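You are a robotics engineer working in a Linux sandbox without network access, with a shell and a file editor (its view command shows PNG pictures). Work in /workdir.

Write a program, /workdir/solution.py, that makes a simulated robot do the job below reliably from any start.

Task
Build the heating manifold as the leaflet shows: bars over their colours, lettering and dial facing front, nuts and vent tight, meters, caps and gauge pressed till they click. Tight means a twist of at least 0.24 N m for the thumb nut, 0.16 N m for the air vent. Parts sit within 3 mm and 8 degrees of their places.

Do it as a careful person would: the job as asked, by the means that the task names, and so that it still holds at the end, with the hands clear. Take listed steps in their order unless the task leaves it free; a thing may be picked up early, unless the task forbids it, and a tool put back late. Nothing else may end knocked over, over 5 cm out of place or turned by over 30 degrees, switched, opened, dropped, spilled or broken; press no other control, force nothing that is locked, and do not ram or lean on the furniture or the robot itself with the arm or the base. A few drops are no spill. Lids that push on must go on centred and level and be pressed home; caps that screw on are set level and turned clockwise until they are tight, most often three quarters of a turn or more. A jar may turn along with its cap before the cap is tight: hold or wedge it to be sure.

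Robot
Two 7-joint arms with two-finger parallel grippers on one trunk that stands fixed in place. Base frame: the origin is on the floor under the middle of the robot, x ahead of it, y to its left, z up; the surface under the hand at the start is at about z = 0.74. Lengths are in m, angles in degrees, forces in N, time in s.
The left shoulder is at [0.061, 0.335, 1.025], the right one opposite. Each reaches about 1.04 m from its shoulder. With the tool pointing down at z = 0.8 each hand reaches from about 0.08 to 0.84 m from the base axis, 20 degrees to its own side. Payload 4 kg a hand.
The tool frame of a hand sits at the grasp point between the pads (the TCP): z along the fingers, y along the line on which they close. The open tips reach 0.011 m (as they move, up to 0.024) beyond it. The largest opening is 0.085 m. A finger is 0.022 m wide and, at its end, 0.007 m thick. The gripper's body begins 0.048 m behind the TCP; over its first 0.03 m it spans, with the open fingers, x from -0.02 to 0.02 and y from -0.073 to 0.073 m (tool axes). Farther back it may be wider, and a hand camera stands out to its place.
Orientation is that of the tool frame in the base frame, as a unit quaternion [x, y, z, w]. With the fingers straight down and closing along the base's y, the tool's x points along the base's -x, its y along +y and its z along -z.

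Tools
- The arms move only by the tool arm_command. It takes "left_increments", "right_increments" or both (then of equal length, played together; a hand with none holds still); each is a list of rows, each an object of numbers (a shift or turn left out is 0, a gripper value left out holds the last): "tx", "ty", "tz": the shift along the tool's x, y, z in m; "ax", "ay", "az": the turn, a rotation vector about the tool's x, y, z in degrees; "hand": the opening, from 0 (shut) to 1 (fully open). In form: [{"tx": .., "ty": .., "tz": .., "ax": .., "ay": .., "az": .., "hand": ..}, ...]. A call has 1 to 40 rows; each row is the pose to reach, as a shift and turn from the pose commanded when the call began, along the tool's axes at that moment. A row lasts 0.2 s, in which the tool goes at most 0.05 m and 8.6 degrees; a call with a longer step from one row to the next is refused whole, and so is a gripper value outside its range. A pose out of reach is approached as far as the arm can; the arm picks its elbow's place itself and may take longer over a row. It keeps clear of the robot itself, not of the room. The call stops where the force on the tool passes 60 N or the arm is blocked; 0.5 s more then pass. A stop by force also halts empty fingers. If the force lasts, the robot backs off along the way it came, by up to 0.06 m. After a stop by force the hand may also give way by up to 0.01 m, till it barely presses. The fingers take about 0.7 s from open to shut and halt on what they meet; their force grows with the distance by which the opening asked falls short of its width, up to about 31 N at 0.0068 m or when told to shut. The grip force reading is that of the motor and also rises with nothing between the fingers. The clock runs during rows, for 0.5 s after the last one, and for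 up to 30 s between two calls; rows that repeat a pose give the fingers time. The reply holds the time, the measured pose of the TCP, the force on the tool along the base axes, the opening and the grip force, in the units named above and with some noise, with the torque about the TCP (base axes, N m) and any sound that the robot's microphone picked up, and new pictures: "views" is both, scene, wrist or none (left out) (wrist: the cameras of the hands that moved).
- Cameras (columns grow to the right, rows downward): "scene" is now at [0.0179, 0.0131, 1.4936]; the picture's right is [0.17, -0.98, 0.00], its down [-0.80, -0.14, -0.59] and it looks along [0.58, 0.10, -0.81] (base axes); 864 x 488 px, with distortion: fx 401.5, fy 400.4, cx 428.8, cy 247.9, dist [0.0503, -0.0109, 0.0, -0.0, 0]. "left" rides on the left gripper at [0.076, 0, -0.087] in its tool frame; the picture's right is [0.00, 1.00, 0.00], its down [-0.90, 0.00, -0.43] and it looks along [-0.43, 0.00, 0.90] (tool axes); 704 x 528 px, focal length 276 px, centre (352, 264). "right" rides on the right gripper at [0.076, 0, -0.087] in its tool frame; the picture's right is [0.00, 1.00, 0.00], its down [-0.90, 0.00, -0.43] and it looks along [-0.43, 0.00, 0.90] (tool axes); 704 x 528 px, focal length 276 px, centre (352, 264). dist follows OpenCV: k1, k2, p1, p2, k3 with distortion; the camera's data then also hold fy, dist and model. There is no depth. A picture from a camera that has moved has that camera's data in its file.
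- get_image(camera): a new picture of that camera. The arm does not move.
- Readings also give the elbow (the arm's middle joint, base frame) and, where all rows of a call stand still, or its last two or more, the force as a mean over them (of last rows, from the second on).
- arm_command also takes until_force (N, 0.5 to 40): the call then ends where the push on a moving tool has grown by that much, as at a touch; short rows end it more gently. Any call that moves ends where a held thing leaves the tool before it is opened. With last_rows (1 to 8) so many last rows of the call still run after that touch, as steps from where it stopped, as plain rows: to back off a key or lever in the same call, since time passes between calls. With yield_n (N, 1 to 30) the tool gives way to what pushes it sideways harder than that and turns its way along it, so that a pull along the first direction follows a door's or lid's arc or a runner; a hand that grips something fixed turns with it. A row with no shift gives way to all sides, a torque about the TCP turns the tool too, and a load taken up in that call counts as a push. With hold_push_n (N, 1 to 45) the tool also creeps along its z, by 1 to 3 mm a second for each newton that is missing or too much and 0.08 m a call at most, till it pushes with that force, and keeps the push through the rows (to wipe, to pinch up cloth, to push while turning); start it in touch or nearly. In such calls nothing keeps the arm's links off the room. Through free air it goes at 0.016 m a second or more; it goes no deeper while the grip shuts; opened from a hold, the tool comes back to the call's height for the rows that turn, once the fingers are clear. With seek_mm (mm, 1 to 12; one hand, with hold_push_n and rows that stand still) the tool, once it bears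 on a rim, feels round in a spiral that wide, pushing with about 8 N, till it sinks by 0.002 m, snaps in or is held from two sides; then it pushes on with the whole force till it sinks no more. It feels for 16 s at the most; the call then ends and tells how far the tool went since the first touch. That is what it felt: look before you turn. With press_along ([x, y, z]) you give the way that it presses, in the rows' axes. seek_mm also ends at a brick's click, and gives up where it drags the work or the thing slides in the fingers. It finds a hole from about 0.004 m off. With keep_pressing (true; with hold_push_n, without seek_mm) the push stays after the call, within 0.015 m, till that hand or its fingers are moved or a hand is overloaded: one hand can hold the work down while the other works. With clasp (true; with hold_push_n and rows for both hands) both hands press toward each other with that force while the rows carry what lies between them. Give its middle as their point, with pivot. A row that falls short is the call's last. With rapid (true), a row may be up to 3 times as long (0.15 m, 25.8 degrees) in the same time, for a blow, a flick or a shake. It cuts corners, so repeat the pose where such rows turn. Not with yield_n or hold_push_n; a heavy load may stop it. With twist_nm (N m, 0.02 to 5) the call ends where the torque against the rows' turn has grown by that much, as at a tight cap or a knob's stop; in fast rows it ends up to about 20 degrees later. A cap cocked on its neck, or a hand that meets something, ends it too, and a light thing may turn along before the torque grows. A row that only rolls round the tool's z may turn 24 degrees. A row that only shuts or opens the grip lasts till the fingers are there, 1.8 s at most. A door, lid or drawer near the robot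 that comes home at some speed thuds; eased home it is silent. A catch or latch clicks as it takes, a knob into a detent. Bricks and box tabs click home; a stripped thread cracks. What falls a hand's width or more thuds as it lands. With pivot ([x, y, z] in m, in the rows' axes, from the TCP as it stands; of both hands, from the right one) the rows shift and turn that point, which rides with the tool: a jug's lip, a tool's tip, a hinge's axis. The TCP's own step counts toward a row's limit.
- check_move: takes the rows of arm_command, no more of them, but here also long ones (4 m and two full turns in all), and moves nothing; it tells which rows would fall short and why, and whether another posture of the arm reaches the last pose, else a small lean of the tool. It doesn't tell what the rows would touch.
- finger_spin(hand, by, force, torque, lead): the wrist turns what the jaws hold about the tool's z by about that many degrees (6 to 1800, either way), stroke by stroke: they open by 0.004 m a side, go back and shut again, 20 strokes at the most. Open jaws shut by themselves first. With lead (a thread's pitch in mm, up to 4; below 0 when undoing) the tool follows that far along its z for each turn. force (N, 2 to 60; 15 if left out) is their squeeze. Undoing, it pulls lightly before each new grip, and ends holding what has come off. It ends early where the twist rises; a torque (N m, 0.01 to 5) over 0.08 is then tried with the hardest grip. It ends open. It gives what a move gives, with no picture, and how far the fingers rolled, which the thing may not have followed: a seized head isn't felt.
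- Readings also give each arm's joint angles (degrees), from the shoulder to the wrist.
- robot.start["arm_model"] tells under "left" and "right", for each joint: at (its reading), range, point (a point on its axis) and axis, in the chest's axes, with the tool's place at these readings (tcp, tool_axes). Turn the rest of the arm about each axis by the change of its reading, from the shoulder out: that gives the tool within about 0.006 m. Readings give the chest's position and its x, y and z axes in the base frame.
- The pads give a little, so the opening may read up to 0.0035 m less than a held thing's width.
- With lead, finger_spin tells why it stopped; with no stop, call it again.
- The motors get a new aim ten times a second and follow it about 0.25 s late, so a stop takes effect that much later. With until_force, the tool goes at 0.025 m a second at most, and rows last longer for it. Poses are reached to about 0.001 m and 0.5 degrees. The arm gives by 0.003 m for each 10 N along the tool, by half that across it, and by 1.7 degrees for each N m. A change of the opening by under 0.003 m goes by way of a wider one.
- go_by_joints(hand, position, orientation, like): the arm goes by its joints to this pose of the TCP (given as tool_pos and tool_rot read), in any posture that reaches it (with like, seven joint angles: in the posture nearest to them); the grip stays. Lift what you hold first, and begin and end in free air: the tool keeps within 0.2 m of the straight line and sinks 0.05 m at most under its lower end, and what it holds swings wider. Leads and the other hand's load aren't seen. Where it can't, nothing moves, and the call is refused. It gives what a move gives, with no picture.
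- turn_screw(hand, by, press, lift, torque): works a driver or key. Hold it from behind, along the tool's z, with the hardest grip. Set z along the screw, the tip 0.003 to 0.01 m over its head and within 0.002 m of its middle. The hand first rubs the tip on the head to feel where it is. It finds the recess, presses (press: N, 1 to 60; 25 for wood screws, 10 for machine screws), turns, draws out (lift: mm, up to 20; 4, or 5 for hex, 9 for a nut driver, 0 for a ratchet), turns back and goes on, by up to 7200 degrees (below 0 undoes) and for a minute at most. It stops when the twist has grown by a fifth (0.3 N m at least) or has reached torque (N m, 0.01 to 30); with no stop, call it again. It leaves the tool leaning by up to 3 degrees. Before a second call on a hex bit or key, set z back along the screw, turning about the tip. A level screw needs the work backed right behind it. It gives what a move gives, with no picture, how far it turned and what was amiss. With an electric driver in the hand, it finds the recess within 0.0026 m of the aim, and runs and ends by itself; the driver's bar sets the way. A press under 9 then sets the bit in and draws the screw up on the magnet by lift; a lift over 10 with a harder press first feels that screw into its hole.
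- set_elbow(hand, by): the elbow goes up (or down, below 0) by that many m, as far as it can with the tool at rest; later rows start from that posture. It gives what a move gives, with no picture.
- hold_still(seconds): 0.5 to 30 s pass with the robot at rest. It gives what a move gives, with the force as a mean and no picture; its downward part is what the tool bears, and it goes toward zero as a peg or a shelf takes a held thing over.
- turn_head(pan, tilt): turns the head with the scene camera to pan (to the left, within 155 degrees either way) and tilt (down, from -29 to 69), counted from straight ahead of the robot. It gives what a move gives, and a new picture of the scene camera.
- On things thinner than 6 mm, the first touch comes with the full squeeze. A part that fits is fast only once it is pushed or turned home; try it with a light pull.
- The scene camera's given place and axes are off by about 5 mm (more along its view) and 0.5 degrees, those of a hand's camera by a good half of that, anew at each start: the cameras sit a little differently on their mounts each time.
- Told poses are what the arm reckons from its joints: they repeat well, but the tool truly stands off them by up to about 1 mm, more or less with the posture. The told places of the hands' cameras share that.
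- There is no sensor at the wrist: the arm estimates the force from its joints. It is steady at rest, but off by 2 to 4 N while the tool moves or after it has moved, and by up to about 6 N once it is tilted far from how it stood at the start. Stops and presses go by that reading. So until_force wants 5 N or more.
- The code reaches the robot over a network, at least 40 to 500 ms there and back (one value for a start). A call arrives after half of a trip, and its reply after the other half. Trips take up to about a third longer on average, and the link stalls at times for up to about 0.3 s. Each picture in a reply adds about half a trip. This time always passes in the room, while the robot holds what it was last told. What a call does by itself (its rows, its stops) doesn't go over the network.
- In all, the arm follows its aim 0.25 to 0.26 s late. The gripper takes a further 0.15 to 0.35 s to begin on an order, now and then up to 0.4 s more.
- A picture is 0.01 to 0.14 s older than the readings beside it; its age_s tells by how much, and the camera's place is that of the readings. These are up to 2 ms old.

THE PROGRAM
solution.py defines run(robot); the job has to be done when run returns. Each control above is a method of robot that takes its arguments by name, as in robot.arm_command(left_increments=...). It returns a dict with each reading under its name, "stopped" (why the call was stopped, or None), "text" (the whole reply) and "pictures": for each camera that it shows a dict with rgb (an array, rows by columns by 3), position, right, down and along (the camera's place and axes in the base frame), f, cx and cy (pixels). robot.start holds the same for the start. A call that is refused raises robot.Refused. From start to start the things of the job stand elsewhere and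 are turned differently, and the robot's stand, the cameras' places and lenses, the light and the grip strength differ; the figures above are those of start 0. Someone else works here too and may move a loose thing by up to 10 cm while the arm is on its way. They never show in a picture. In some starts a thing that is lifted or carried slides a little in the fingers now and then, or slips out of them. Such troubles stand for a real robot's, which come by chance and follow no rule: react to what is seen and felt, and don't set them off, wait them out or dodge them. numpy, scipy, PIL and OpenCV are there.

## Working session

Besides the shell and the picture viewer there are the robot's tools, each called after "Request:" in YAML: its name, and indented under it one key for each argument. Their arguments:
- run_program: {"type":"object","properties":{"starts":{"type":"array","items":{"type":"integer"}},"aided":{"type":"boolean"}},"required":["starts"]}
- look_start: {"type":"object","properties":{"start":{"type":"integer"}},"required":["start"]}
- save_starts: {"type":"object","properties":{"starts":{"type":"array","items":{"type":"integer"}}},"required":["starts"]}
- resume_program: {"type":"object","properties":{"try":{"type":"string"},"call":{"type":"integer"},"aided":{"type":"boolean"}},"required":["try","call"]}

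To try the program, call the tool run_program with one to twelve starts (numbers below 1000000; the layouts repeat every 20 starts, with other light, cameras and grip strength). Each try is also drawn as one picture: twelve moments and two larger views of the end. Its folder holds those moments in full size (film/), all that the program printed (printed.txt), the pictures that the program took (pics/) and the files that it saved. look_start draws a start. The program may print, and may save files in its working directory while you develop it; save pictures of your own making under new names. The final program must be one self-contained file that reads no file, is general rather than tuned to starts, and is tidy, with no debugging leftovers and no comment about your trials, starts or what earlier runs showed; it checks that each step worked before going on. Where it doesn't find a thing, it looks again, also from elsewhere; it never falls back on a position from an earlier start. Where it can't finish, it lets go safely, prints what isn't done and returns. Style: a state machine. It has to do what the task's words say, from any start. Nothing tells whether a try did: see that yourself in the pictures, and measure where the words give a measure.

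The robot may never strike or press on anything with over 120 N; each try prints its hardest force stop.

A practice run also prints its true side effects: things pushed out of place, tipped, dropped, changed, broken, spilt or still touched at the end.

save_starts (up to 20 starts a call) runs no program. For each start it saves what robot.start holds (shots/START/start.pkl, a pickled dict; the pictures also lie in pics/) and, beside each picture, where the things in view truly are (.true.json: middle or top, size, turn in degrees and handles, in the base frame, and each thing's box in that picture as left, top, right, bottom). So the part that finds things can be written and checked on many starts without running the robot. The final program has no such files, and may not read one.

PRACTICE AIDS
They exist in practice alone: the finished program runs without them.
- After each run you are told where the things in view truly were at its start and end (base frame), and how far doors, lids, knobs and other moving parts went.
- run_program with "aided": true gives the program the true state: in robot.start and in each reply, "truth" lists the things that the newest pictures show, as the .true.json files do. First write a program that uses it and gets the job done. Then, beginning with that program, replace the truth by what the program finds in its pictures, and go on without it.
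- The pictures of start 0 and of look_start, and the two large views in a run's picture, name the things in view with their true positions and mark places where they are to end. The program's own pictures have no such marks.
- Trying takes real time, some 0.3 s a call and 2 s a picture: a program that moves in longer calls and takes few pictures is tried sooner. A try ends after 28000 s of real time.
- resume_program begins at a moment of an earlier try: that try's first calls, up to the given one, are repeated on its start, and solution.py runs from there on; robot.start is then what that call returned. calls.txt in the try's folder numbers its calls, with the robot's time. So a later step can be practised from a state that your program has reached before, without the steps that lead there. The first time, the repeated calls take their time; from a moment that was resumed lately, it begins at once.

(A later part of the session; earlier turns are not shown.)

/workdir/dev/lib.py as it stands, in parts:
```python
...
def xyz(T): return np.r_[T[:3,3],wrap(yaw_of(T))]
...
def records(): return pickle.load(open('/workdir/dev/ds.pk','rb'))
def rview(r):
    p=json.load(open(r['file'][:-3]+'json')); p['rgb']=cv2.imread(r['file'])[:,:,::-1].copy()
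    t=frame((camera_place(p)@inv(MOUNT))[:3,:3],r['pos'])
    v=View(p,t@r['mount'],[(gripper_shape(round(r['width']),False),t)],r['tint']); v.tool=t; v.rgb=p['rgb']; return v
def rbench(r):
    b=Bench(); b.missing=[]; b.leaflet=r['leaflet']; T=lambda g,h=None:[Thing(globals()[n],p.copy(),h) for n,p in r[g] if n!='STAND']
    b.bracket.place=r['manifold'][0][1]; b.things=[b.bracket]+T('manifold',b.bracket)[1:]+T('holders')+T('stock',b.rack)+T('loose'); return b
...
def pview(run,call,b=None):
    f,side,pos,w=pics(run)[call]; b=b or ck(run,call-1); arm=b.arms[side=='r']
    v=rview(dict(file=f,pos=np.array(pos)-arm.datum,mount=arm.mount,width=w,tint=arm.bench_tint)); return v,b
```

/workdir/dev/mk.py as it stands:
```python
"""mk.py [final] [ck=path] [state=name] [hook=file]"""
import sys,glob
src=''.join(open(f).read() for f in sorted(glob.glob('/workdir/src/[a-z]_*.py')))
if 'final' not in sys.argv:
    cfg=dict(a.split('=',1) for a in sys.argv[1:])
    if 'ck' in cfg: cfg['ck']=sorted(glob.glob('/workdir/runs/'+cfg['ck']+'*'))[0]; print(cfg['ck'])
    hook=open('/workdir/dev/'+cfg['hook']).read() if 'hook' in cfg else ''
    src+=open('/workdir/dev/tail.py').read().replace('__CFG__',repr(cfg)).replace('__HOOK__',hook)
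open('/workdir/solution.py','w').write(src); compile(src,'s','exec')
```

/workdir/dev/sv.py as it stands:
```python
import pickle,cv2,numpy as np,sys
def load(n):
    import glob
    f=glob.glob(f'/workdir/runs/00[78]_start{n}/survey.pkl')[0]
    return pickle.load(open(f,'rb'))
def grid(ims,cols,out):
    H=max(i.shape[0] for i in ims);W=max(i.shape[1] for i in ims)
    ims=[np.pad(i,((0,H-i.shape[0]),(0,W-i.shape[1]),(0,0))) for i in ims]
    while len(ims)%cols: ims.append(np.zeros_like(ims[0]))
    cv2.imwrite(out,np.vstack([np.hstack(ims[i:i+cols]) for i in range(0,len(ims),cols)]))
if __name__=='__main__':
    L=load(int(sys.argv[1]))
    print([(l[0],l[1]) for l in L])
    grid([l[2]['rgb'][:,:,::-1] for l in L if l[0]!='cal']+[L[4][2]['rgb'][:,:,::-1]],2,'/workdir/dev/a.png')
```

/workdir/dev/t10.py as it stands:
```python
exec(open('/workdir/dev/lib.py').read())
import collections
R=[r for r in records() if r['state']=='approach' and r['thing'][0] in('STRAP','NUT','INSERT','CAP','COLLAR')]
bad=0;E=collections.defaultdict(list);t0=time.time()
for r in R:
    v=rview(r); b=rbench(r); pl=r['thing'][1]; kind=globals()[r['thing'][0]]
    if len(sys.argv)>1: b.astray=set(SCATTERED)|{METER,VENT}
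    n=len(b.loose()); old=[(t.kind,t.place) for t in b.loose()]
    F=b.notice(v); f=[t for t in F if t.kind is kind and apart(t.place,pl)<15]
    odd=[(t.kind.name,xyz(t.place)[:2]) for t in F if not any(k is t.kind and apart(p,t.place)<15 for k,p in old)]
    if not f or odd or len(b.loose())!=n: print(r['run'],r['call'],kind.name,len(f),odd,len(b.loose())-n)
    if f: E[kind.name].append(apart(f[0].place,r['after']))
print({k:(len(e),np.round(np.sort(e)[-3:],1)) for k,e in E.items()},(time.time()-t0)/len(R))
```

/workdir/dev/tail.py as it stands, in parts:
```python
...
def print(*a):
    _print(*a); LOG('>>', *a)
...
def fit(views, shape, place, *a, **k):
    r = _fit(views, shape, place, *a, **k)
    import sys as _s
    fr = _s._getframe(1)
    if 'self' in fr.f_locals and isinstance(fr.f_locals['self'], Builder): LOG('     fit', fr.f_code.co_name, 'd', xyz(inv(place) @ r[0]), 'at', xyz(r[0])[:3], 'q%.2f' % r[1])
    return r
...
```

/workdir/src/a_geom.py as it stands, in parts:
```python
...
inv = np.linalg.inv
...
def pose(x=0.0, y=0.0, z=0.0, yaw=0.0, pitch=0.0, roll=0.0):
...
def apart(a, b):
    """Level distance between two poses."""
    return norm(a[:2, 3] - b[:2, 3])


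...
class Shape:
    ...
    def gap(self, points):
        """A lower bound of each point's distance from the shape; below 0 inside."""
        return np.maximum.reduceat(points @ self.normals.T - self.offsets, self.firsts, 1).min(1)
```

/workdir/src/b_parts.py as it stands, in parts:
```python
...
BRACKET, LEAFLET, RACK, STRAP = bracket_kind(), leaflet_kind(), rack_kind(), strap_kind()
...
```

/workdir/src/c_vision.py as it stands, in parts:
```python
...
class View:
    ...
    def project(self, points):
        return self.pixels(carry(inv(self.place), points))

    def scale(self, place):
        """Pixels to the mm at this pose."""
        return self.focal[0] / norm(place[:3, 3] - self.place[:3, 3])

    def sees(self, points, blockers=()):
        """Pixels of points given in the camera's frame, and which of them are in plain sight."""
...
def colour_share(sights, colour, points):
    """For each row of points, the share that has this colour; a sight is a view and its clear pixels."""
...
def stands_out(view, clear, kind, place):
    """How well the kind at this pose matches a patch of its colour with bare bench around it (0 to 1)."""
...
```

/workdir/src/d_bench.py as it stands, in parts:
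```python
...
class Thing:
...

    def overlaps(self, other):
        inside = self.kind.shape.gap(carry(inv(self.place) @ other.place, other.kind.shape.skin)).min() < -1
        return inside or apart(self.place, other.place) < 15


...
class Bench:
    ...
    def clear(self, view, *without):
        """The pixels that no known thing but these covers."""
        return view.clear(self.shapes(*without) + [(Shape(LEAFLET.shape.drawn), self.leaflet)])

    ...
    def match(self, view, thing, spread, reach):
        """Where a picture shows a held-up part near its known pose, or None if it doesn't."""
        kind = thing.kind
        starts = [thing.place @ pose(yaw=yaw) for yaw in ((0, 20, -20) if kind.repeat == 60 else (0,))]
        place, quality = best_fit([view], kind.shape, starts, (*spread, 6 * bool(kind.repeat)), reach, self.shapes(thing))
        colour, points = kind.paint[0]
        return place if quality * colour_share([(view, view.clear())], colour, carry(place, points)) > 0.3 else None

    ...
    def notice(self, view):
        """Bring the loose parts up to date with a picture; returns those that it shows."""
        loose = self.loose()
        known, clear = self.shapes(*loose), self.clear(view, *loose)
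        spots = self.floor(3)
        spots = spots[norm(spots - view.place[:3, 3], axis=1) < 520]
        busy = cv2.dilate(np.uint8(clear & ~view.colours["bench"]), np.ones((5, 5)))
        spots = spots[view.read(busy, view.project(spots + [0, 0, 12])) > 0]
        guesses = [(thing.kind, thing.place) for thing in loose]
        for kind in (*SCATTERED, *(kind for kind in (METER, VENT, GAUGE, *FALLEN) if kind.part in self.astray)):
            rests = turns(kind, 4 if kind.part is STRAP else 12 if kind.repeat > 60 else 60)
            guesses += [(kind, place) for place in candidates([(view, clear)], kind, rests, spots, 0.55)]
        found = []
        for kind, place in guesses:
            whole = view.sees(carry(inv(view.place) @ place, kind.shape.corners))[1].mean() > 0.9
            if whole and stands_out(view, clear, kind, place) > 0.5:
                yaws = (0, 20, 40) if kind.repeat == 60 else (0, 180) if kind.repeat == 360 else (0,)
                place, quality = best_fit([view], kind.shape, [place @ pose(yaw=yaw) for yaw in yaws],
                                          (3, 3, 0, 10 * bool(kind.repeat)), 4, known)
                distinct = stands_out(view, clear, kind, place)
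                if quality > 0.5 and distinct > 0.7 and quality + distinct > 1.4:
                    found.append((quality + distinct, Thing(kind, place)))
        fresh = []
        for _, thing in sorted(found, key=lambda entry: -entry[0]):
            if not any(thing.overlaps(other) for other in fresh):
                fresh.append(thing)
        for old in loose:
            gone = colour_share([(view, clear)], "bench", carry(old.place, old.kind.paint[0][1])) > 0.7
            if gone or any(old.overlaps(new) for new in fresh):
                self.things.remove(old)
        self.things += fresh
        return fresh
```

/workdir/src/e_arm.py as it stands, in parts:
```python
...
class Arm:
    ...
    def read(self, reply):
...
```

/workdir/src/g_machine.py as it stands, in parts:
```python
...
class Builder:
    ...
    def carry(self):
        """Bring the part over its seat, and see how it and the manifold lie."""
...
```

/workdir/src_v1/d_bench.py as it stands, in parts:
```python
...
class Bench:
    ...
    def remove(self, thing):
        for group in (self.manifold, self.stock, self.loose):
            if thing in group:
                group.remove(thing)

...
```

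View /workdir/pics/m.png

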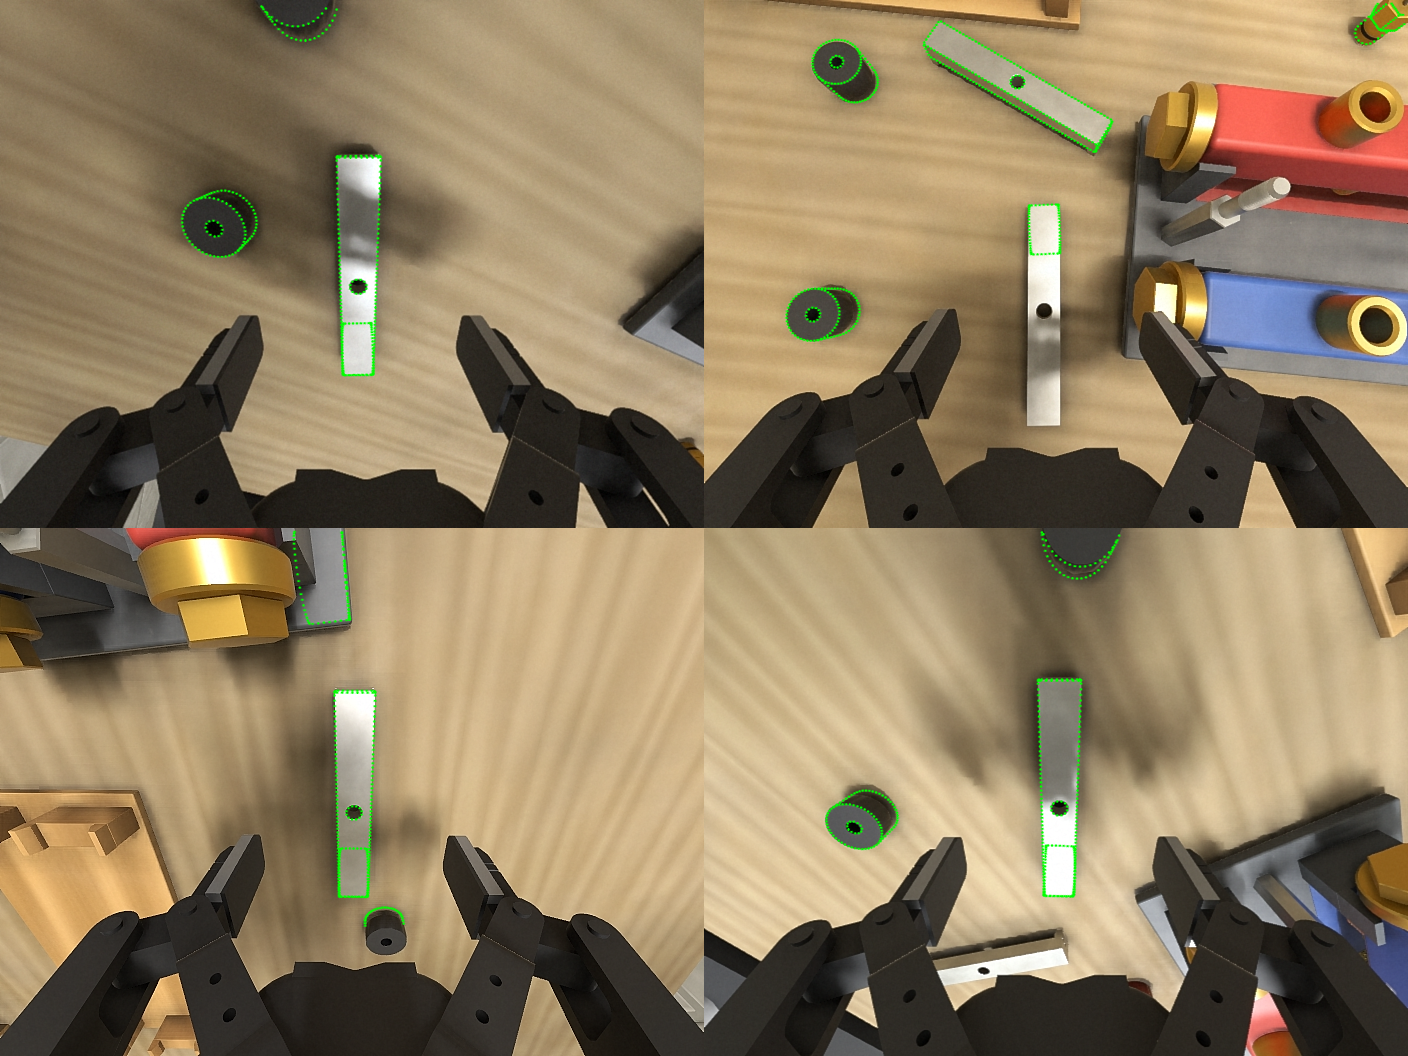

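```bash
cd /workdir && cat > dev/sub.py <<'EOF'
def sub(f,*pairs):
    f='/workdir/src/'+[x for x in __import__('os').listdir('/workdir/src') if x.startswith(f+'_')][0] if len(f)==1 else f
    s=open(f).read()
    for a,b in pairs:
        assert s.count(a)>=1,(f,a)
        s=s.replace(a,b)
    open(f,'w').write(s)
EOF
python3 - <<'EOF'
exec(open('/workdir/dev/sub.py').read())
sub('d',('''    def overlaps(self, other):
        inside = self.kind.shape.gap(carry(inv(self.place) @ other.place, other.kind.shape.skin)).min() < -1
        return inside or apart(self.place, other.place) < 15
''','''    def footprint(self):
        return cv2.convexHull(np.float32(carry(self.place, self.kind.shape.corners)[:, :2]))

    def overlaps(self, other):
        return cv2.intersectConvexConvex(self.footprint(), other.footprint())[0] > 100
'''),
('''        guesses = [(thing.kind, thing.place) for thing in loose]
''','''        for thing in loose:
            if colour_share([(view, clear)], "bench", carry(thing.place, thing.kind.paint[0][1])) > 0.7:
                self.things.remove(thing)
        loose = self.loose()
        guesses = [(thing.kind, thing.place) for thing in loose]
'''),
('''            if not any(thing.overlaps(other) for other in fresh):
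                fresh.append(thing)
        for old in loose:
            gone = colour_share([(view, clear)], "bench", carry(old.place, old.kind.paint[0][1])) > 0.7
            if gone or any(old.overlaps(new) for new in fresh):
                self.things.remove(old)
        self.things += fresh
''','''            rivals = fresh + [old for old in loose if thing.kind.righting and old.kind.part is not thing.kind.part]
            if not any(thing.overlaps(other) for other in rivals):
                fresh.append(thing)
        self.things = [old for old in self.things if old not in loose or not any(map(old.overlaps, fresh))] + fresh
'''))
EOF
cat > dev/t13.py <<'EOF'
exec(open('/workdir/dev/lib.py').read())
for r in records():
    if (r['run'],r['call']) in [('012_start4',46)]:
        v=rview(r); b=rbench(r); pl=r['thing'][1]; clear=b.clear(v,*b.loose())
        print(v.sees(carry(inv(v.place)@pl,STRAP.shape.corners))[1].mean(),stands_out(v,clear,STRAP,pl))
        p,q=fit([v],STRAP.shape,pl,(3,3,0,10),4); print(xyz(inv(pl)@p),q,stands_out(v,clear,STRAP,p))
        print([ (k,colour_share([(v,clear)],k,carry(p,STRAP.paint[0][1]))) for k in v.colours])
EOF
python3 dev/t13.py; python3 dev/t10.py x
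```

```text
0.6666666666666666 0.970064148253742
[-0.96  0.84 -0.    0.  ] 0.96502095 0.9796064400715564
[('bench', np.float64(0.0)), ('wood', np.float64(0.0)), ('grey', np.float64(1.0)), ('blue', np.float64(0.0)), ('red', np.float64(0.0)), ('brass', np.float64(0.0))]
012_start4 46 strap 0 [] 0
012_start5 44 strap 1 [('thumb nut on its side', array([492.4 , 171.07]))] 1
{'strap': (16, array([ 1. ,  1.2, 19.7])), 'thumb nut': (14, array([0.5, 0.7, 0.7])), 'insert': (15, array([0.5, 1.6, 1.9])), 'cap': (7, array([0.1, 0.1, 0.6])), 'collar': (3, array([0.1, 0.2, 0.2]))} 1.1034609803131648
```

```bash
cd /workdir && python3 - <<'EOF'
exec(open('/workdir/dev/sub.py').read())
sub('d',('kind.shape.corners))[1].mean() > 0.9','kind.shape.skin[::3]))[1].mean() > 0.8'))
EOF
python3 dev/t10.py; python3 dev/mk.py
```

```text
{'strap': (17, array([ 1.2,  1.3, 19.7])), 'thumb nut': (14, array([0.5, 0.7, 0.7])), 'insert': (15, array([0.5, 1.6, 1.9])), 'cap': (7, array([0.1, 0.1, 0.6])), 'collar': (3, array([0.1, 0.2, 0.2]))} 0.31222779410226004
```

Request:
run_program:
  starts: [6,11]
  aided: true

```text
start 6: the program ran to its end; ended at 1270 s after 316 calls; force stops 0; side effects: none; picture: runs/013_start6/film.png
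truly, at the start (base frame, m): manifold bracket middle [0.577, 0.062, 0.789], turned -92.0 degrees; red manifold bar middle [0.748, 0.447, 0.78], turned -80.0 degrees; blue manifold bar middle [0.677, 0.435, 0.78], turned -80.0 degrees; clamp strap middle [0.367, 0.219, 0.748], turned -107.0 degrees; clamp strap middle [0.498, 0.311, 0.748], turned -33.0 degrees; red lock collar middle [0.445, 0.101, 0.752], turned 98.0 degrees; valve insert middle [0.717, -0.471, 0.755], turned -37.0 degrees; red lock collar middle [0.435, -0.008, 0.752], turned 13.0 degrees; valve insert middle [0.722, -0.012, 0.755], turned -62.0 degrees; red lock collar middle [0.325, -0.123, 0.752], turned -119.0 degrees; valve insert middle [0.343, -0.007, 0.755], turned -4.0 degrees; thumb nut middle [0.391, 0.366, 0.749], turned -129.0 degrees; thumb nut middle [0.572, 0.411, 0.749], turned -116.0 degrees; flow meter middle [0.747, -0.204, 0.775], turned -94.0 degrees; blue valve cap middle [0.522, -0.153, 0.759], turned -58.0 degrees; flow meter middle [0.743, -0.264, 0.775], turned -94.0 degrees
truly, at the end (base frame, m): manifold bracket middle [0.577, 0.062, 0.789], turned -92.0 degrees; red manifold bar middle [0.532, 0.065, 0.794], turned -92.0 degrees; blue manifold bar middle [0.622, 0.06, 0.794], turned -92.0 degrees; clamp strap middle [0.573, -0.062, 0.814], turned -92.0 degrees; clamp strap middle [0.583, 0.187, 0.814], turned -92.0 degrees; red lock collar middle [0.445, 0.101, 0.752], turned 98.0 degrees; valve insert middle [0.622, 0.038, 0.828], turned 87.0 degrees; red lock collar middle [0.435, -0.008, 0.752], turned 13.0 degrees; red lock collar middle [0.325, -0.123, 0.752], turned -119.0 degrees; valve insert middle [0.624, 0.088, 0.828], turned -33.0 degrees; thumb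 nut middle [0.572, -0.063, 0.831], turned -169.0 degrees; thumb nut middle [0.582, 0.187, 0.831], turned 179.0 degrees; flow meter middle [0.743, -0.202, 0.775], turned -85.0 degrees; blue valve cap middle [0.625, 0.137, 0.831], turned -76.0 degrees; flow meter middle [0.741, -0.261, 0.775], turned -93.0 degrees; blue valve cap middle [0.623, 0.088, 0.831], turned -53.0 degrees
insert 2: the insert is not where it was
meter 1: it does not go on
meter 1: it can't be set down
meter 1: the right arm fell short of its goal
meter 1: it can't be set down
meter 1: the right arm fell short of its goal
meter 1: it can't be set down
meter 1: it can't be set down
meter 1: it can't be set down
meter 1: it can't be set down
meter 1: it can't be set down
meter 1: it can't be set down
meter 1: the right arm fell short of its goal
Not done: meter 1, meter 2, meter 3, collar 1, collar 2, collar 3, gauge

start 11: the program ran to its end; ended at 1189 s after 333 calls; force stops 0; side effects: none; picture: runs/013_start11/film.png
truly, at the start (base frame, m): manifold bracket middle [0.572, 0.059, 0.789], turned -91.0 degrees; red manifold bar middle [0.754, 0.448, 0.78], turned -85.0 degrees; blue manifold bar middle [0.682, 0.442, 0.78], turned -85.0 degrees; clamp strap middle [0.459, 0.382, 0.748], turned 114.0 degrees; clamp strap middle [0.725, 0.028, 0.748], turned -150.0 degrees; red lock collar middle [0.485, -0.189, 0.752], turned 147.0 degrees; valve insert middle [0.781, -0.344, 0.755], turned -153.0 degrees; red lock collar middle [0.789, -0.23, 0.752], turned 111.0 degrees; valve insert middle [0.414, 0.057, 0.755], turned -18.0 degrees; red lock collar middle [0.403, -0.323, 0.752], turned -82.0 degrees; valve insert middle [0.497, -0.264, 0.755], turned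 -108.0 degrees; thumb nut middle [0.462, 0.462, 0.749], turned -52.0 degrees; thumb nut middle [0.567, 0.456, 0.749], turned -170.0 degrees; flow meter middle [0.723, -0.166, 0.775], turned -92.0 degrees; blue valve cap middle [0.585, -0.131, 0.759], turned -89.0 degrees; flow meter middle [0.721, -0.226, 0.775], turned -92.0 degrees
truly, at the end (base frame, m): manifold bracket middle [0.572, 0.059, 0.789], turned -91.0 degrees; red manifold bar middle [0.528, 0.061, 0.794], turned -91.0 degrees; blue manifold bar middle [0.618, 0.058, 0.794], turned -91.0 degrees; clamp strap middle [0.57, -0.066, 0.814], turned 89.0 degrees; clamp strap middle [0.574, 0.184, 0.814], turned -91.0 degrees; red lock collar middle [0.485, -0.189, 0.752], turned 147.0 degrees; valve insert middle [0.617, 0.036, 0.828], turned -151.0 degrees; red lock collar middle [0.789, -0.23, 0.752], turned 111.0 degrees; red lock collar middle [0.403, -0.323, 0.752], turned -82.0 degrees; valve insert middle [0.618, 0.086, 0.828], turned -26.0 degrees; thumb nut middle [0.571, -0.066, 0.831], turned -122.0 degrees; thumb nut middle [0.574, 0.184, 0.831], turned 131.0 degrees; flow meter middle [0.723, -0.166, 0.775], turned -92.0 degrees; blue valve cap middle [0.619, 0.136, 0.831], turned -60.0 degrees; flow meter middle [0.721, -0.226, 0.775], turned -92.0 degrees; blue valve cap middle [0.36, -0.11, 0.759], turned 11.0 degrees
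cap 2: stopped in row 12 (right hand): the held thing left the tool; the commanded pose is now the measured one
cap 2: stopped in row 22 (right hand): the held thing left the tool; the commanded pose is now the measured one
cap 2: the cap upside down is not where it was
cap 2: it does not go on
cap 2: the cap is not where it was
cap 2: the cap upside down is not where it was
Not done: cap 2, cap 3, air vent, meter 1, meter 2, meter 3, collar 1, collar 2, collar 3, gauge
```

```bash
cd /workdir; cat > dev/lg.sh <<'EOF'
#!/bin/bash
# lg.sh run from to [width] : log lines between two call numbers, compact
awk -v a=$2 -v b=$3 '{ if (match($0,/^ +#[0-9]+/)) {n=substr($1,2)+0} else if (match($0,/^\[[0-9]+\]/)) {n=substr($1,2)+0.5} } n>=a && n<=b+0.4' /workdir/runs/$1/log.txt | sed -e 's/arm_co //' -e "s/'until_force'/uf/" -e "s/{'views': 'wrist'}/pic/" -e 's/ {} / /' -e 's/(\(left\|right\) hand)//' -e 's/^ *//' -e 's/, /,/g' -e 's/ ey[-0-9]*//' -e 's/\.0\([],]\)/\1/g' | cut -c1-${4:-150}
EOF
grep -n "^\[.*choose\|^>>" runs/013_start6/log.txt | awk -F: '{printf "%s; ", $2 $3}' | cut -c1-1500; echo; n=$(grep "approach meter 1" runs/013_start6/log.txt | head -1 | tr -d '[' | cut -d']' -f1); dev/lg.sh 013_start6 $n $((n+22))
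```

```text
[0] choose ; [23] choose red bar; [37] choose red bar; [50] choose blue bar; [63] choose strap 1; [77] choose strap 2; [104] choose thumb nut 1; [131] choose thumb nut 2; [146] choose insert 1; >> insert 2 the insert is not where it was; [147] choose insert 2; [160] choose insert 2; [175] choose insert 3; [190] choose cap 1; [205] choose cap 2; [219] choose cap 3; [243] choose air vent; >> meter 1 it does not go on; >> meter 1 it can't be set down; >> meter 1 the right arm fell short of its goal; >> meter 1 it can't be set down; >> meter 1 the right arm fell short of its goal; >> meter 1 it can't be set down; >> meter 1 it can't be set down; >> meter 1 it can't be set down; >> meter 1 it can't be set down; >> meter 1 it can't be set down; >> meter 1 it can't be set down; >> meter 1 the right arm fell short of its goal; >> Not done meter 1, meter 2, meter 3, collar 1, collar 2, collar 3, gauge; 

#243 t1019 r n1 pic -> [619.1,-16.4,919.9] w85.3 F[0.5,-0.2,-0.3] j3,7 19,-106   
[243] inspect air vent
match air vent [0.4,1.2,2.4,-0]
[243] choose air vent
plan meter 1 right meter [747.9,-203.6,745,-63.6,0] hand yaw 176 lean -0  cpu 0.1
[243] approach meter 1
#244 t1023 r n14 pic -> [747.8,-203.9,853] w84.7 F[-0.6,-1.2,-1.1] j3,7 4,-13   
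match meter [-0.5,-1.2,-0,-1]
plan meter 1 right meter [746.5,-203.8,745,-64.5,0] hand yaw 175 lean 0  cpu 0.2
[244] grasp meter 1
#245 t1025 r n1 -> [747.8,-203.7,853.3] w29.2 F[0.2,-0.4,0.6] j3,7 4,-13   
#246 t1026 r n2 -> [746.2,-204.6,833.5] w29.2 F[-0.3,1.1,0.7] j3,7 4,-13   
#247 t1028 r n10 {uf: 12} -> [747.3,-203.4,792.4] w29.2 F[1.1,1.8,0.7] j3,7 4,-14   
#248 t1030 r n1 -> [747.3,-203.3,792.6] w15.6 F[1,1.6,1] j3,7 4,-14   
T flow meter [747,-203,787,-91,1]
#249 t1031 r n4 -> [747.5,-203.3,814.8] w15.6 F[1.2,-1.1,-2.2] j3,7 4,-14   
[249] carry meter 1
T flow meter [535,142,867,-29,0]
#250 t1035 r n16 pic -> [534.7,141.8,894.6] w15.6 F[-1,-1,0.3] j3,7 -8,10   
fit follow_slide d [0.1,0.4,0.1,-0,0.9] at [535,141.7,874.7] q0.49
fit carry d [-2.6,0.2,0.2,0.1,0] at [532.2,65.1,780.8] q0.84
[250] seat meter 1
T flow meter [536,143,849,-29,0]
#251 t1037 r n3 -> [535.4,143.2,876.6] w15.6 F[0.6,-2,-0.4] j3,7 -8,11   
T flow meter [535,143,844,-29,0]
#252 t1038 r n9 {uf: 8} -> [535.3,143.1,871] w15.6 F[-1.1,0.9,-1.5] j3,7 -8,11 @ 7 : TOUCH {'heard': 'snap'} 
#253 t1044 r n5 {'hold_push_n': 12,'seek_mm': 4,'press_along': [-0,-0,1],'views': 'wrist'} -> [535,142.8,870.9] w15.6 F[0.1,1.5,-1.5] j3,7 -8,10 @ 5 :
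fit follow_slide d [0.4,-0.1,0.4,-0,0.2] at [535.5,143.5,850.7] q0.58
T flow meter [536,143,857,-28,0]
#254 t1046 r n3 -> [535.3,142.9,884.4] w15.6 F[1.6,0.8,-1.1] j3,7 -7,10  {'heard': 'pop'} 
[254] carry meter 1
#255 t1047 r n2 pic -> [534.7,142.7,895.1] w15.6 F[-0.7,-0.7,-2.2] j3,7 -8,11   
fit follow_slide d [0.1,0.2,0,-0,0.9] at [534.8,142.7,875.3] q0.46
fit carry d [0.3,-0.1,0.2,-0.1,0] at [532.1,64.8,781] q0.83
[255] seat meter 1
#256 t1048 r n3 -> [535.5,143.8,876.8] w15.6 F[0.7,0.3,-1] j3,7 -7,11   
#257 t1050 r n9 {uf: 8} -> [535.7,143.2,871] w15.6 F[1.8,0.4,-0.5] j3,7 -7,10 @ 7 : TOUCH {'heard': 'snap'} 
#258 t1059 r n5 {'hold_push_n': 12,'seek_mm': 4,'press_along': [-0,-0,1],'views': 'wrist'} -> [535.5,142.7,870.6] w15.6 F[2.2,0.9,0.3] j3,7 -8,10 @ 5 
fit follow_slide d [0.3,-0,0.1,-0,0.1] at [535.8,143.5,850.7] q0.50
#259 t1060 r n3 -> [535.1,142.9,883.7] w15.6 F[0,0.6,-0.4] j3,7 -8,10  {'heard': 'pop'} 
[259] carry meter 1
T flow meter [536,143,869,-27,2]
#260 t1061 r n2 pic -> [535.6,143.5,895.7] w15.6 F[1,0.3,-1.5] j3,7 -7,10   
fit follow_slide d [0.4,-0.1,-0.9,-0,1.3] at [535.7,143.8,876.8] q0.54
fit carry d [-0.4,0.8,0.3,0,0] at [532.9,65.2,781.4] q0.85
[260] seat meter 1
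T flow meter [536,143,850,-27,2]
#261 t1063 r n3 -> [535.5,143.7,876.4] w15.6 F[1.7,1.1,-0.2] j3,7 -8,11   
#262 t1065 r n8 {uf: 8} -> [535.5,143.2,870.6] w15.6 F[-0.5,0.5,0.6] j3,7 -8,11 @ 6 : TOUCH {'heard': 'snap'} 
#263 t1073 r n5 {'hold_push_n': 12,'seek_mm': 4,'press_along': [-0,-0,1],'views': 'wrist'} -> [535.4,142.9,870.4] w15.6 F[-0.4,-0.6,1.7] j3,7 -8,10 @ 
fit follow_slide d [0.2,-0.1,-0,-0,0] at [535.7,143.5,850.6] q0.52
#264 t1074 r n3 -> [535.4,142.7,883.9] w15.6 F[0.3,0.8,0.4] j3,7 -8,10  {'heard': 'pop'} 
>> meter 1: it does not go on
[264] recover meter 1
#265 t1075 r n1 -> [535.3,142.7,883.6] w15.6 F[0.7,-0.1,-0.1] j3,7 -8,10   
```

```bash
cd /workdir && dev/lg.sh 013_start6 146 149; echo ...; grep -B3 "fell short" runs/013_start6/log.txt | head -4 | cut -c1-200; echo; n=$(grep "approach cap 2" runs/013_start11/log.txt | head -1 | tr -d '[' | cut -d']' -f1); dev/lg.sh 013_start11 $n $((n+48)) 135 | grep -v "^\[.*\] \(grasp\|carry\|seat\|approach\)"
```

```text
#146 t703 l n1 pic -> [619.5,142.8,885.5] w85.3 F[0.2,0.7,-1.1] j3,7 -9,12   
[146] inspect insert 1
match insert [-0.7,0.3,-1.2,-1.3]
[146] choose insert 1
plan insert 2 left insert [345.7,-8,740,24.6,0] hand yaw 115 lean 0  cpu 0.2
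[146] approach insert 2
T valve insert [389,-35,755,-3,0]
#147 t706 l n12 pic -> [345.7,-8.3,818.5] w85.3 F[-0.8,0.6,-0.5] j3,7 -15,4   
>> insert 2: the insert is not where it was
plan insert 2 left insert [345.7,-8,740,24.6,0] hand yaw 115 lean 0  cpu 0.4
[147] choose insert 2
plan insert 2 left insert [389.6,-34.2,740,28,0] hand yaw 178 lean 0  cpu 0.2
[147] approach insert 2
T valve insert [392,-37,755,-3,0]
#148 t710 l n14 pic -> [389.5,-33.6,819.1] w85.3 F[-0.1,0.4,-1] j3,7 0,-45   
plan insert 2 left insert [393.3,-35.5,740,25.9,0] hand yaw 176 lean 0  cpu 0.5
[148] grasp insert 2
#149 t712 l n1 -> [389.7,-33.8,819.4] w33.3 F[0.1,0.6,-1.2] j3,7 0,-45   
...
[270] set_down meter 1
        T flow meter [747, -203, 912, -85, 3]
   #271 t1107 arm_co r n10 {'views': 'wrist'} -> [745.7, -203.8, 938.6] w15.3 F[0.5, -0.6, -0.2] j3,7 3,-13 ey-267   
>> meter 1: the right arm fell short of its goal

#186 t749 l n1 pic -> [619.1,136.6,885] w85.1 F[-1.5,-0.6,2.6] j3,7 6,45   
[186] inspect cap 1
match cap [-0.1,-0.4,0.7,0]
[186] choose cap 1
plan cap 2 right cap [590.5,-262.5,740,-0,0] hand yaw 195 lean 0  cpu 0.2
#187 t753 l n13 -> [349.9,440.7,1069.7] w85.1 F[-1.1,-0.4,2.1] j3,7 26,21   
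#188 t755 go_by_ l n0 -> [350.1,440.5,1069.4] w85.1 F[-1.7,-0.6,1.5] j3,7 26,21   
#189 t758 r n13 pic -> [590.9,-261.9,824] w85.1 F[0,0.1,1.2] j3,7 -3,6   
plan cap 2 right cap [590.7,-262.5,740,-0,0] hand yaw 195 lean -0  cpu 0.4
#190 t760 r n1 -> [590.8,-261.9,824.1] w47.4 F[-0.2,0.3,0.5] j3,7 -3,6   
#191 t761 r n2 -> [590.3,-261.9,804.6] w47.4 F[0.6,0.2,-1.4] j3,7 -3,6   
#192 t762 r n6 {uf: 12} -> [590.9,-262.5,779.2] w47.4 F[0.7,-0.9,0.2] j3,7 -3,6   
#193 t764 r n1 -> [590.9,-263,779.4] w33.9 F[0.4,0.1,-0.9] j3,7 -3,6   
#194 t765 r n4 -> [591.5,-263.1,801.6] w33.9 F[-1.8,0.6,-1.7] j3,7 -3,6   
#195 t768 r n13 pic -> [608.9,5.2,891.1] w0.0 F[-1.2,4.4,-1.6] j3,7 -10,13 @ 12 : the held thing left the tool  
>> cap 2: stopped in row 12 : the held thing left the tool; the commanded pose is now the measured one
[195] recover cap 2
#196 t769 r n1 -> [611.5,-0.2,891.7] w0.0 F[0.2,0.1,0.5] j3,7 -10,13   
#197 t770 r n2 -> [611.6,0.1,907.2] w0.0 F[0.2,0,-1.4] j3,7 -10,13   
#198 t772 r n1 pic -> [611.6,0.2,907.3] w85.1 F[0.1,-0.5,-1.2] j3,7 -10,13   
[198] choose cap 2
[198] search cap 2
#199 t774 r n8 pic -> [590.8,-262.6,899.2] w85.1 F[0.4,-0.7,0.8] j3,7 -2,-0   
lacking ['cap'] missing [] leaflet [788,40.5] datum [np.float64(0.2),np.float64(0.0)] cpu 0.2
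cap [558.7,-330.5,740,-0,0]
[199] choose cap 2
[199] search cap 2
#200 t776 r n5 pic -> [600.4,-131.1,899.2] w85.1 F[1.4,-0.9,1] j3,7 -4,-3   
lacking ['cap'] missing [] leaflet [788,40.5] datum [np.float64(0.2),np.float64(0.0)] cpu 0.1
cap [558.7,-330.5,740,-0,0]
[200] choose cap 2
[200] search cap 2
#201 t778 r n5 pic -> [610.5,0,900.7] w85.1 F[-0.3,-0.5,0.2] j3,7 -6,-4   
lacking ['cap'] missing [] leaflet [788,40.5] datum [np.float64(0.2),np.float64(0.0)] cpu 0.2
cap [558.7,-330.5,740,-0,0]
[201] choose cap 2
[201] search cap 2
#202 t782 r n18 pic -> [591.7,-262.7,897.8] w85.1 F[1.9,-0.2,0.3] j3,7 32,-87   
lacking [] missing [] leaflet [788,40.5] datum [np.float64(0.2),np.float64(0.0)] cpu 0.4
cap [559.2,-330.6,740,-0,0]
cap on its side [425.1,-295.8,740,122.3,0]
[202] choose cap 2
plan cap 2 right cap on its side [425.1,-295.8,740,122.3,0] hand yaw 212 lean 0 RELAY cap on its side[360,-110,740,120,0] cpu 0.4
#203 t787 r n20 pic -> [424.1,-294.4,821.6] w85.1 F[-1.4,0.3,1.3] j3,7 -6,22   
plan cap 2 right cap on its side [422.9,-292.6,740,-57,0] hand yaw 213 lean 0 RELAY cap on its side[360,-110,740,-60,0] cpu 0.8
#204 t790 r n1 -> [424.2,-294.5,821.9] w50.6 F[-2.8,0.8,2.2] j3,7 -6,22   
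#205 t790 r n2 -> [424.5,-295.2,801.8] w50.6 F[0.5,0.4,-0.6] j3,7 -6,22   
#206 t793 r n8 {uf: 12} -> [423,-293.8,766.7] w50.6 F[0.8,-0.1,0.4] j3,7 -4,21   
#207 t794 r n1 -> [423.1,-293.1,767.7] w38.1 F[0.6,-0.8,1.7] j3,7 -4,21   
#208 t796 r n4 -> [423.5,-293.8,789.8] w38.1 F[0.3,-0.5,1.9] j3,7 -5,21   
[208] set_down cap 2
#209 t798 r n8 pic -> [360.3,-111.1,817.6] w38.1 F[0.4,-0.9,0.1] j3,7 -4,-9   
fit follow_slide d [0.7,-0.5,-1.1,-0,0.1] at [360.6,-110.3,799.9] q0.74
#210 t800 r n5 -> [361.4,-111.8,775.2] w38.1 F[-0.5,0.7,1.5] j3,7 -3,-9   
#211 t801 r n4 {uf: 8} -> [360.2,-111.5,767.7] w38.1 F[0.6,-1.1,1.5] j3,7 -3,-10   
#212 t802 r n1 -> [360.3,-111.4,767.6] w49.9 F[1.6,0.6,0.5] j3,7 -2,-10   
#213 t804 r n6 -> [360.5,-111.2,801.8] w49.9 F[1.9,1,0.2] j3,7 -3,-10   
#214 t805 r n4 -> [360.2,-111.3,817.3] w49.9 F[0.4,0.9,0.6] j3,7 -3,-10   
#215 t807 r n1 pic -> [360.2,-111.3,817.4] w84.8 F[0.3,1,0.8] j3,7 -3,-10   
[215] choose cap 2
plan cap 2 right cap on its side [360,-110,740,-60,0] hand yaw 300 lean 45 RELAY cap[360,110,740,0,0] cpu 0.0
#216 t812 r n25 pic -> [334.9,-65.8,806.4] w84.8 F[1.9,2.1,1.1] j3,7 -12,19   
plan cap 2 right cap on its side [360.8,-110.3,740,-60.3,0] hand yaw 300 lean 45 RELAY cap[360,110,740,0,0] cpu 1.6
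#217 t816 r n1 -> [334.7,-65.7,806.5] w46.7 F[1.7,0.8,0.9] j3,7 -12,19   
#218 t816 r n2 -> [342.6,-78.3,792.7] w46.7 F[-0.5,0.6,1.2] j3,7 -11,18   
#219 t819 r n8 {uf: 12} -> [354.5,-98.9,769] w46.7 F[0.2,0.4,0.6] j3,7 -9,16   
#220 t820 r n1 -> [354.4,-98.2,769.3] w33.3 F[1.7,-0.1,1] j3,7 -9,16   
#221 t822 r n4 -> [354.5,-97.8,791] w33.3 F[-0.5,-1,-1.1] j3,7 -10,17   
[221] set_down cap 2
#222 t827 r n26 pic -> [372.7,109.1,832.7] w0.0 F[1.4,-0.2,-0.9] j3,7 -50,113 @ 22 : the held thing left the tool  
>> cap 2: stopped in row 22 : the held thing left the tool; the commanded pose is now the measured one
[222] recover cap 2
#223 t828 r n1 -> [372.1,109.6,833.3] w0.0 F[-1.3,1.6,-1.6] j3,7 -50,113   
#224 t829 r n2 -> [372.3,110,848.6] w0.0 F[-1.6,0.7,-1] j3,7 -51,113   
#225 t831 set_el r n0 {'by': 0.3} -> [372.2,109.8,848.2] w0.0 F[0.5,2.7,-1.1] j3,7 -6,137   
#226 t832 r n1 pic -> [372.2,109.8,848.2] w85.1 F[1.3,1.7,-0.8] j3,7 -6,137   
[226] choose cap 2
plan cap 2 right cap upside down [577.7,-356,740,-0,0] hand yaw 135 lean 0 RELAY cap upside down[350,0,740,90,0] cpu 0.7
#227 t839 r n27 -> [517.5,-216.4,880.6] w85.1 F[1.5,-2.1,1.2] j3,7 42,36   
#228 t842 r n12 pic -> [577.1,-356.7,825.1] w85.1 F[0.1,-0.9,0.6] j3,7 54,-7   
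>> cap 2: the cap upside down is not where it was
plan cap 2 right cap upside down [577.7,-356,740,-0,0] hand yaw 135 lean 0 RELAY cap upside down[350,0,740,90,0] cpu 0.2
[228] choose cap 2
[228] search cap 2
#229 t845 r n10 pic -> [577.2,-356.6,900.4] w85.1 F[1.1,-0.8,0.4] j3,7 47,35   
lacking ['cap'] missing [] leaflet [788,40.5] datum [np.float64(0.2),np.float64(0.0)] cpu 0.2
cap [558.7,-330.6,740,0,0]
[229] choose cap 2
[229] search cap 2
#230 t849 r n14 pic -> [577.2,-355.6,900] w85.1 F[-0.8,0.1,0.5] j3,7 76,-60   
lacking ['cap'] missing [] leaflet [788,40.5] datum [np.float64(0.2),np.float64(0.0)] cpu 0.3
cap [559,-330.5,740,0,0]
[230] choose cap 2
[230] search cap 2
#231 t852 r n12 pic -> [548.6,-458.9,899.5] w85.1 F[0.5,2.1,-1.6] j3,7 49,36   
lacking ['cap'] missing [] leaflet [788,40.5] datum [np.float64(0.2),np.float64(0.0)] cpu 0.2
cap [558.9,-330.7,740,0,0]
[231] choose cap 2
[231] search cap 2
#232 t855 r n8 pic -> [548.3,-219.6,900] w85.1 F[-0.6,-0.3,0.9] j3,7 44,32   
lacking [] missing [] leaflet [788,40.5] datum [np.float64(0.2),np.float64(0.0)] cpu 0.3
cap [558.5,-330.5,740,-0,0]
cap on its side [427.3,52.8,740,179.4,0]
[232] choose cap 2
plan cap 2 left cap on its side [427.3,52.8,740,179.4,0] hand yaw 179 lean -0 RELAY cap on its side[360,110,740,150,0] cpu 0.4
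#233 t858 r n9 -> [350.2,-361.3,1069.1] w85.1 F[-0.1,0.6,1.3] j3,7 58,-1   
#234 t861 go_by_ r n0 -> [350,-361.6,1068.9] w85.1 F[-0.2,-0.6,1.6] j3,7 2,7   
```

```bash
cd /workdir && dev/lg.sh 013_start11 235 340 140 | grep "^plan\|^>>\|pic\|^T\|^cap" | awk '!s[$0]++' | cut -c1-125 | head -60; for r in 013_start6 013_start11; do grep -o " l n.* ey[-0-9]*" runs/$r/log.txt | sed 's/.*ey//' | sort -n | tail -3 | tr '\n' ' '; grep -o "leaflet \[[^]]*\]" runs/$r/log.txt | head -1; done; dev/lg.sh 013_start6 265 272 120
```

```text
#235 t865 l n16 pic -> [427,53,821.4] w85.1 F[-1,-1,1.6] j3,7 4,-33   
plan cap 2 left cap on its side [427.3,52.6,740,178.4,0] hand yaw 178 lean 0 RELAY cap on its side[360,110,740,150,0] cpu 0.5
#241 t875 l n7 pic -> [359.2,109.7,819.4] w33.6 F[0.2,-0.7,1.7] j3,7 -4,-10   
#247 t884 l n1 pic -> [359.8,110,816.8] w85.1 F[-1.2,0.3,1.2] j3,7 -4,-10   
plan cap 2 right cap on its side [360,110,740,150,0] hand yaw 330 lean -45 RELAY cap[360,-110,740,60,0] cpu 0.1
#249 t895 r n32 pic -> [403.9,85.5,806.7] w85.1 F[-0.6,-0.4,-2.9] j3,7 -44,112   
plan cap 2 right cap on its side [361.3,112.3,740,150.5,0] hand yaw 331 lean -45 RELAY cap[360,-110,740,60,0] cpu 1.1
#255 t911 r n30 pic -> [366,-100.5,822.4] w33.9 F[-1.4,1.2,-1.5] j3,7 5,14   
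#261 t920 r n1 pic -> [377.8,-79.4,815.5] w85.1 F[-0.7,2.1,-2.4] j3,7 5,14   
plan cap 2 right cap [360,-110,740,60,0] hand yaw 210 lean 0  cpu 0.3
#262 t924 r n16 pic -> [360.3,-110.3,823.7] w85.1 F[-0.7,0.9,1] j3,7 6,-1   
plan cap 2 right cap [358.4,-110.7,740,60,0] hand yaw 210 lean -0  cpu 0.6
#268 t935 r n12 pic -> [617,86.2,904.2] w33.6 F[-0.3,1.5,-0.1] j3,7 0,22   
#273 t958 r n2 pic -> [619.7,87.3,903.5] w33.6 F[0.1,-0.7,-0.1] j3,7 0,22   
>> cap 2: it does not go on
#279 t984 r n12 pic -> [360.6,-109.7,937.5] w33.6 F[2.1,0.6,0.6] j3,7 4,-4   
#285 t995 r n1 pic -> [362.1,-108.9,918.8] w85.1 F[0.7,1.7,-0.3] j3,7 5,-4   
#288 t1003 l n13 pic -> [527.9,58,909.2] w85.1 F[0.2,0.3,4.3] j3,7 -4,-3   
cap [558.5,-330.5,740,-0,0]
cap [359.1,-110.1,740,0,0]
#289 t1009 l n15 pic -> [526.8,59.2,910.2] w85.1 F[-0.4,-0.6,3.3] j3,7 -38,86   
#290 t1014 l n14 pic -> [547.6,39.9,910.8] w85.1 F[-0.1,0.4,3] j3,7 -5,-3   
cap [358.2,-110.4,740,-0,0]
#291 t1018 l n6 pic -> [388.6,41.6,910.4] w85.1 F[0.5,-0.9,1.4] j3,7 -9,-4   
cap [359.3,-110.7,740,0,0]
#292 t1024 l n9 pic -> [688.3,39.3,909.5] w85.1 F[0.1,1,2.1] j3,7 -3,-1   
#293 t1028 l n10 pic -> [547.3,280.4,910.6] w85.1 F[0.6,-1.6,4.2] j3,7 0,2   
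#294 t1031 l n5 pic -> [387.8,280,908.5] w85.1 F[1.3,-1.6,3.5] j3,7 -1,0   
#295 t1036 l n9 pic -> [688.9,280.6,907.5] w85.1 F[1,-0.3,3] j3,7 3,3   
#297 t1043 r n9 pic -> [547.9,-219.5,910.1] w85.1 F[-1.2,0.4,0.5] j3,7 1,1   
cap [558.9,-330.7,740,-0,0]
#298 t1046 r n6 pic -> [387.4,-219,908.8] w85.1 F[-0.7,-0.4,1] j3,7 -2,0   
cap [558,-330.9,740,0,0]
cap [357.8,-109.8,740,0,0]
#299 t1050 r n9 pic -> [689.2,-220.5,909.1] w85.1 F[0.9,0.3,1.6] j3,7 2,1   
#301 t1057 l n8 pic -> [547.3,500.7,909.2] w85.1 F[-0.5,-0.5,2.5] j3,7 11,8   
#302 t1060 l n6 pic -> [387.9,501.2,907.1] w85.1 F[-0.9,-2.2,3.4] j3,7 15,8   
#303 t1064 l n10 pic -> [689.1,500,909.2] w85.1 F[0,0.4,2.9] j3,7 10,6   
#305 t1072 r n8 pic -> [549.3,-459.8,911.4] w85.1 F[-1.7,-0.3,0.4] j3,7 13,9   
cap [558.9,-330.9,740,0,0]
#306 t1075 r n6 pic -> [387.9,-459.7,908.2] w85.1 F[-0.8,-1.7,0.8] j3,7 16,7   
cap [558.8,-330.3,740,0,0]
cap [358.8,-108.2,740,-0,0]
#307 t1079 r n9 pic -> [686.7,-460,908.6] w85.1 F[1.2,-0.5,-0.5] j3,7 11,7   
#309 t1087 l n14 pic -> [546.6,39.1,910.8] w85.1 F[-0.2,-0.3,2.9] j3,7 1,-103   
#310 t1091 l n5 pic -> [387.5,40.8,910.4] w85.1 F[-0.2,-0.7,2.5] j3,7 -1,-110   
cap [358.9,-111.8,740,-0,0]
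#311 t1096 l n9 pic -> [689.1,41.3,909.6] w85.1 F[-2.4,0,3.9] j3,7 5,-94   
#312 t1102 l n11 pic -> [548.8,280.2,909.9] w85.1 F[-0.7,-0.1,2.7] j3,7 9,-102   
#313 t1105 l n6 pic -> [386.9,280.1,907.1] w85.1 F[-0.4,0.1,3.4] j3,7 3,-88   
#314 t1110 l n10 pic -> [688.5,279.9,909.5] w85.1 F[-0.2,-0.7,2.6] j3,7 10,-96   
#316 t1119 r n16 pic -> [548.1,-219.3,910.3] w85.1 F[-0.2,0.9,0.6] j3,7 -11,102   
cap [558.5,-330.6,740,0,0]
cap [357.9,-109.8,740,-0,0]
#317 t1123 r n7 pic -> [387.9,-219.2,908] w85.1 F[0.4,-0.1,1.1] j3,7 -10,87   
cap [359.1,-109.9,740,-0,0]
#318 t1128 r n9 pic -> [688.1,-219,908.8] w85.1 F[-1.2,1.1,0.6] j3,7 -9,97   
#320 t1138 l n17 pic -> [547.7,499.8,910] w85.1 F[0.6,1,1.8] j3,7 14,-98   
#321 t1140 l n6 pic -> [387,499.6,908.6] w85.1 F[1.3,-0.4,1.1] j3,7 13,-84   
#322 t1144 l n9 pic -> [688.7,501.1,908.2] w85.1 F[-1.8,-0.5,3] j3,7 14,-94   
435 436 436 leaflet [790.4, 59.1]
445 446 447 leaflet [788.0, 40.5]
#265 t1075 r n1 -> [535.3,142.7,883.6] w15.6 F[0.7,-0.1,-0.1] j3,7 -8,10   
[265] set_down meter 1
T flow meter [749,-203,916,-89,2]
#266 t1080 r n17 pic -> [747.7,-202.8,943.3] w15.6 F[-0.1,1.7,-1.4] j3,7 3,-14   
fit follow_slide d [0.4,-0.1,0.1,-0,0.7] at [749.3,-202.5,923.5] q0.44
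T flow meter [747,-204,783,-89,1]
#267 t1084 r n15 -> [747.3,-204.4,810] w15.6 F[1.1,0.5,-0.1] j3,7 3,-14   
#268 t1086 r n9 {uf: 8} -> [747.8,-204.4,802.4] w15.6 F[0.9,1.5,1] j3,7 3,-14 @ 8 : TOUCH  
#269 t1104 r n5 {'hold_push_n': 12,'seek_mm': 4,'press_along': [0,0,1],'views': 'wrist'} -> [748.3,-204.7,801.5] w15.3 F
fit follow_slide d [0.2,-0.1,-0,-0,0.5] at [748.7,-204.8,781.7] q0.48
>> meter 1: it can't be set down
[269] recover meter 1
#270 t1105 r n1 -> [748.3,-204.6,801.5] w15.3 F[0.1,-1.5,7.2] j3,7 3,-15   
[270] set_down meter 1
T flow meter [747,-203,912,-85,3]
#271 t1107 r n10 pic -> [745.7,-203.8,938.6] w15.3 F[0.5,-0.6,-0.2] j3,7 3,-13   
>> meter 1: the right arm fell short of its goal
[271] recover meter 1
#272 t1108 r n1 -> [745.7,-203.8,938.5] w15.3 F[1,-0.3,0.1] j3,7 3,-13   
```

```bash
cd /workdir && cat > dev/t14.py <<'EOF'
exec(open('/workdir/dev/lib.py').read())
run='013_start11'; ims=[]
for call,p in [(202,(425,-296)),(203,(423,-293)),(216,(360,-110)),(232,(427,53)),(235,(427,53)),(249,(361,112)),(262,(358,-110)),(291,(358,-110)),(189,(590,-262)),(199,(558,-330)),(268,None),(186,(619,136,830))]:
    v,b=pview(run,call)
    c=np.array([*p,757][:3],float) if p else carry(v.tool,[0,0,15])
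    u=v.project(c); r=int(32*v.scale(pose(*c)))
    im=cv2.getRectSubPix(v.rgb[:,:,::-1].copy(),(2*r,2*r),tuple(map(float,u)))
    im=cv2.resize(im,(260,260),interpolation=cv2.INTER_CUBIC); cv2.putText(im,str(call),(4,16),0,0.6,(0,255,0),1); ims.append(im)
sheet(ims,4,'pics/m.png')
EOF
python3 dev/t14.py
```

```text
(no output)
```

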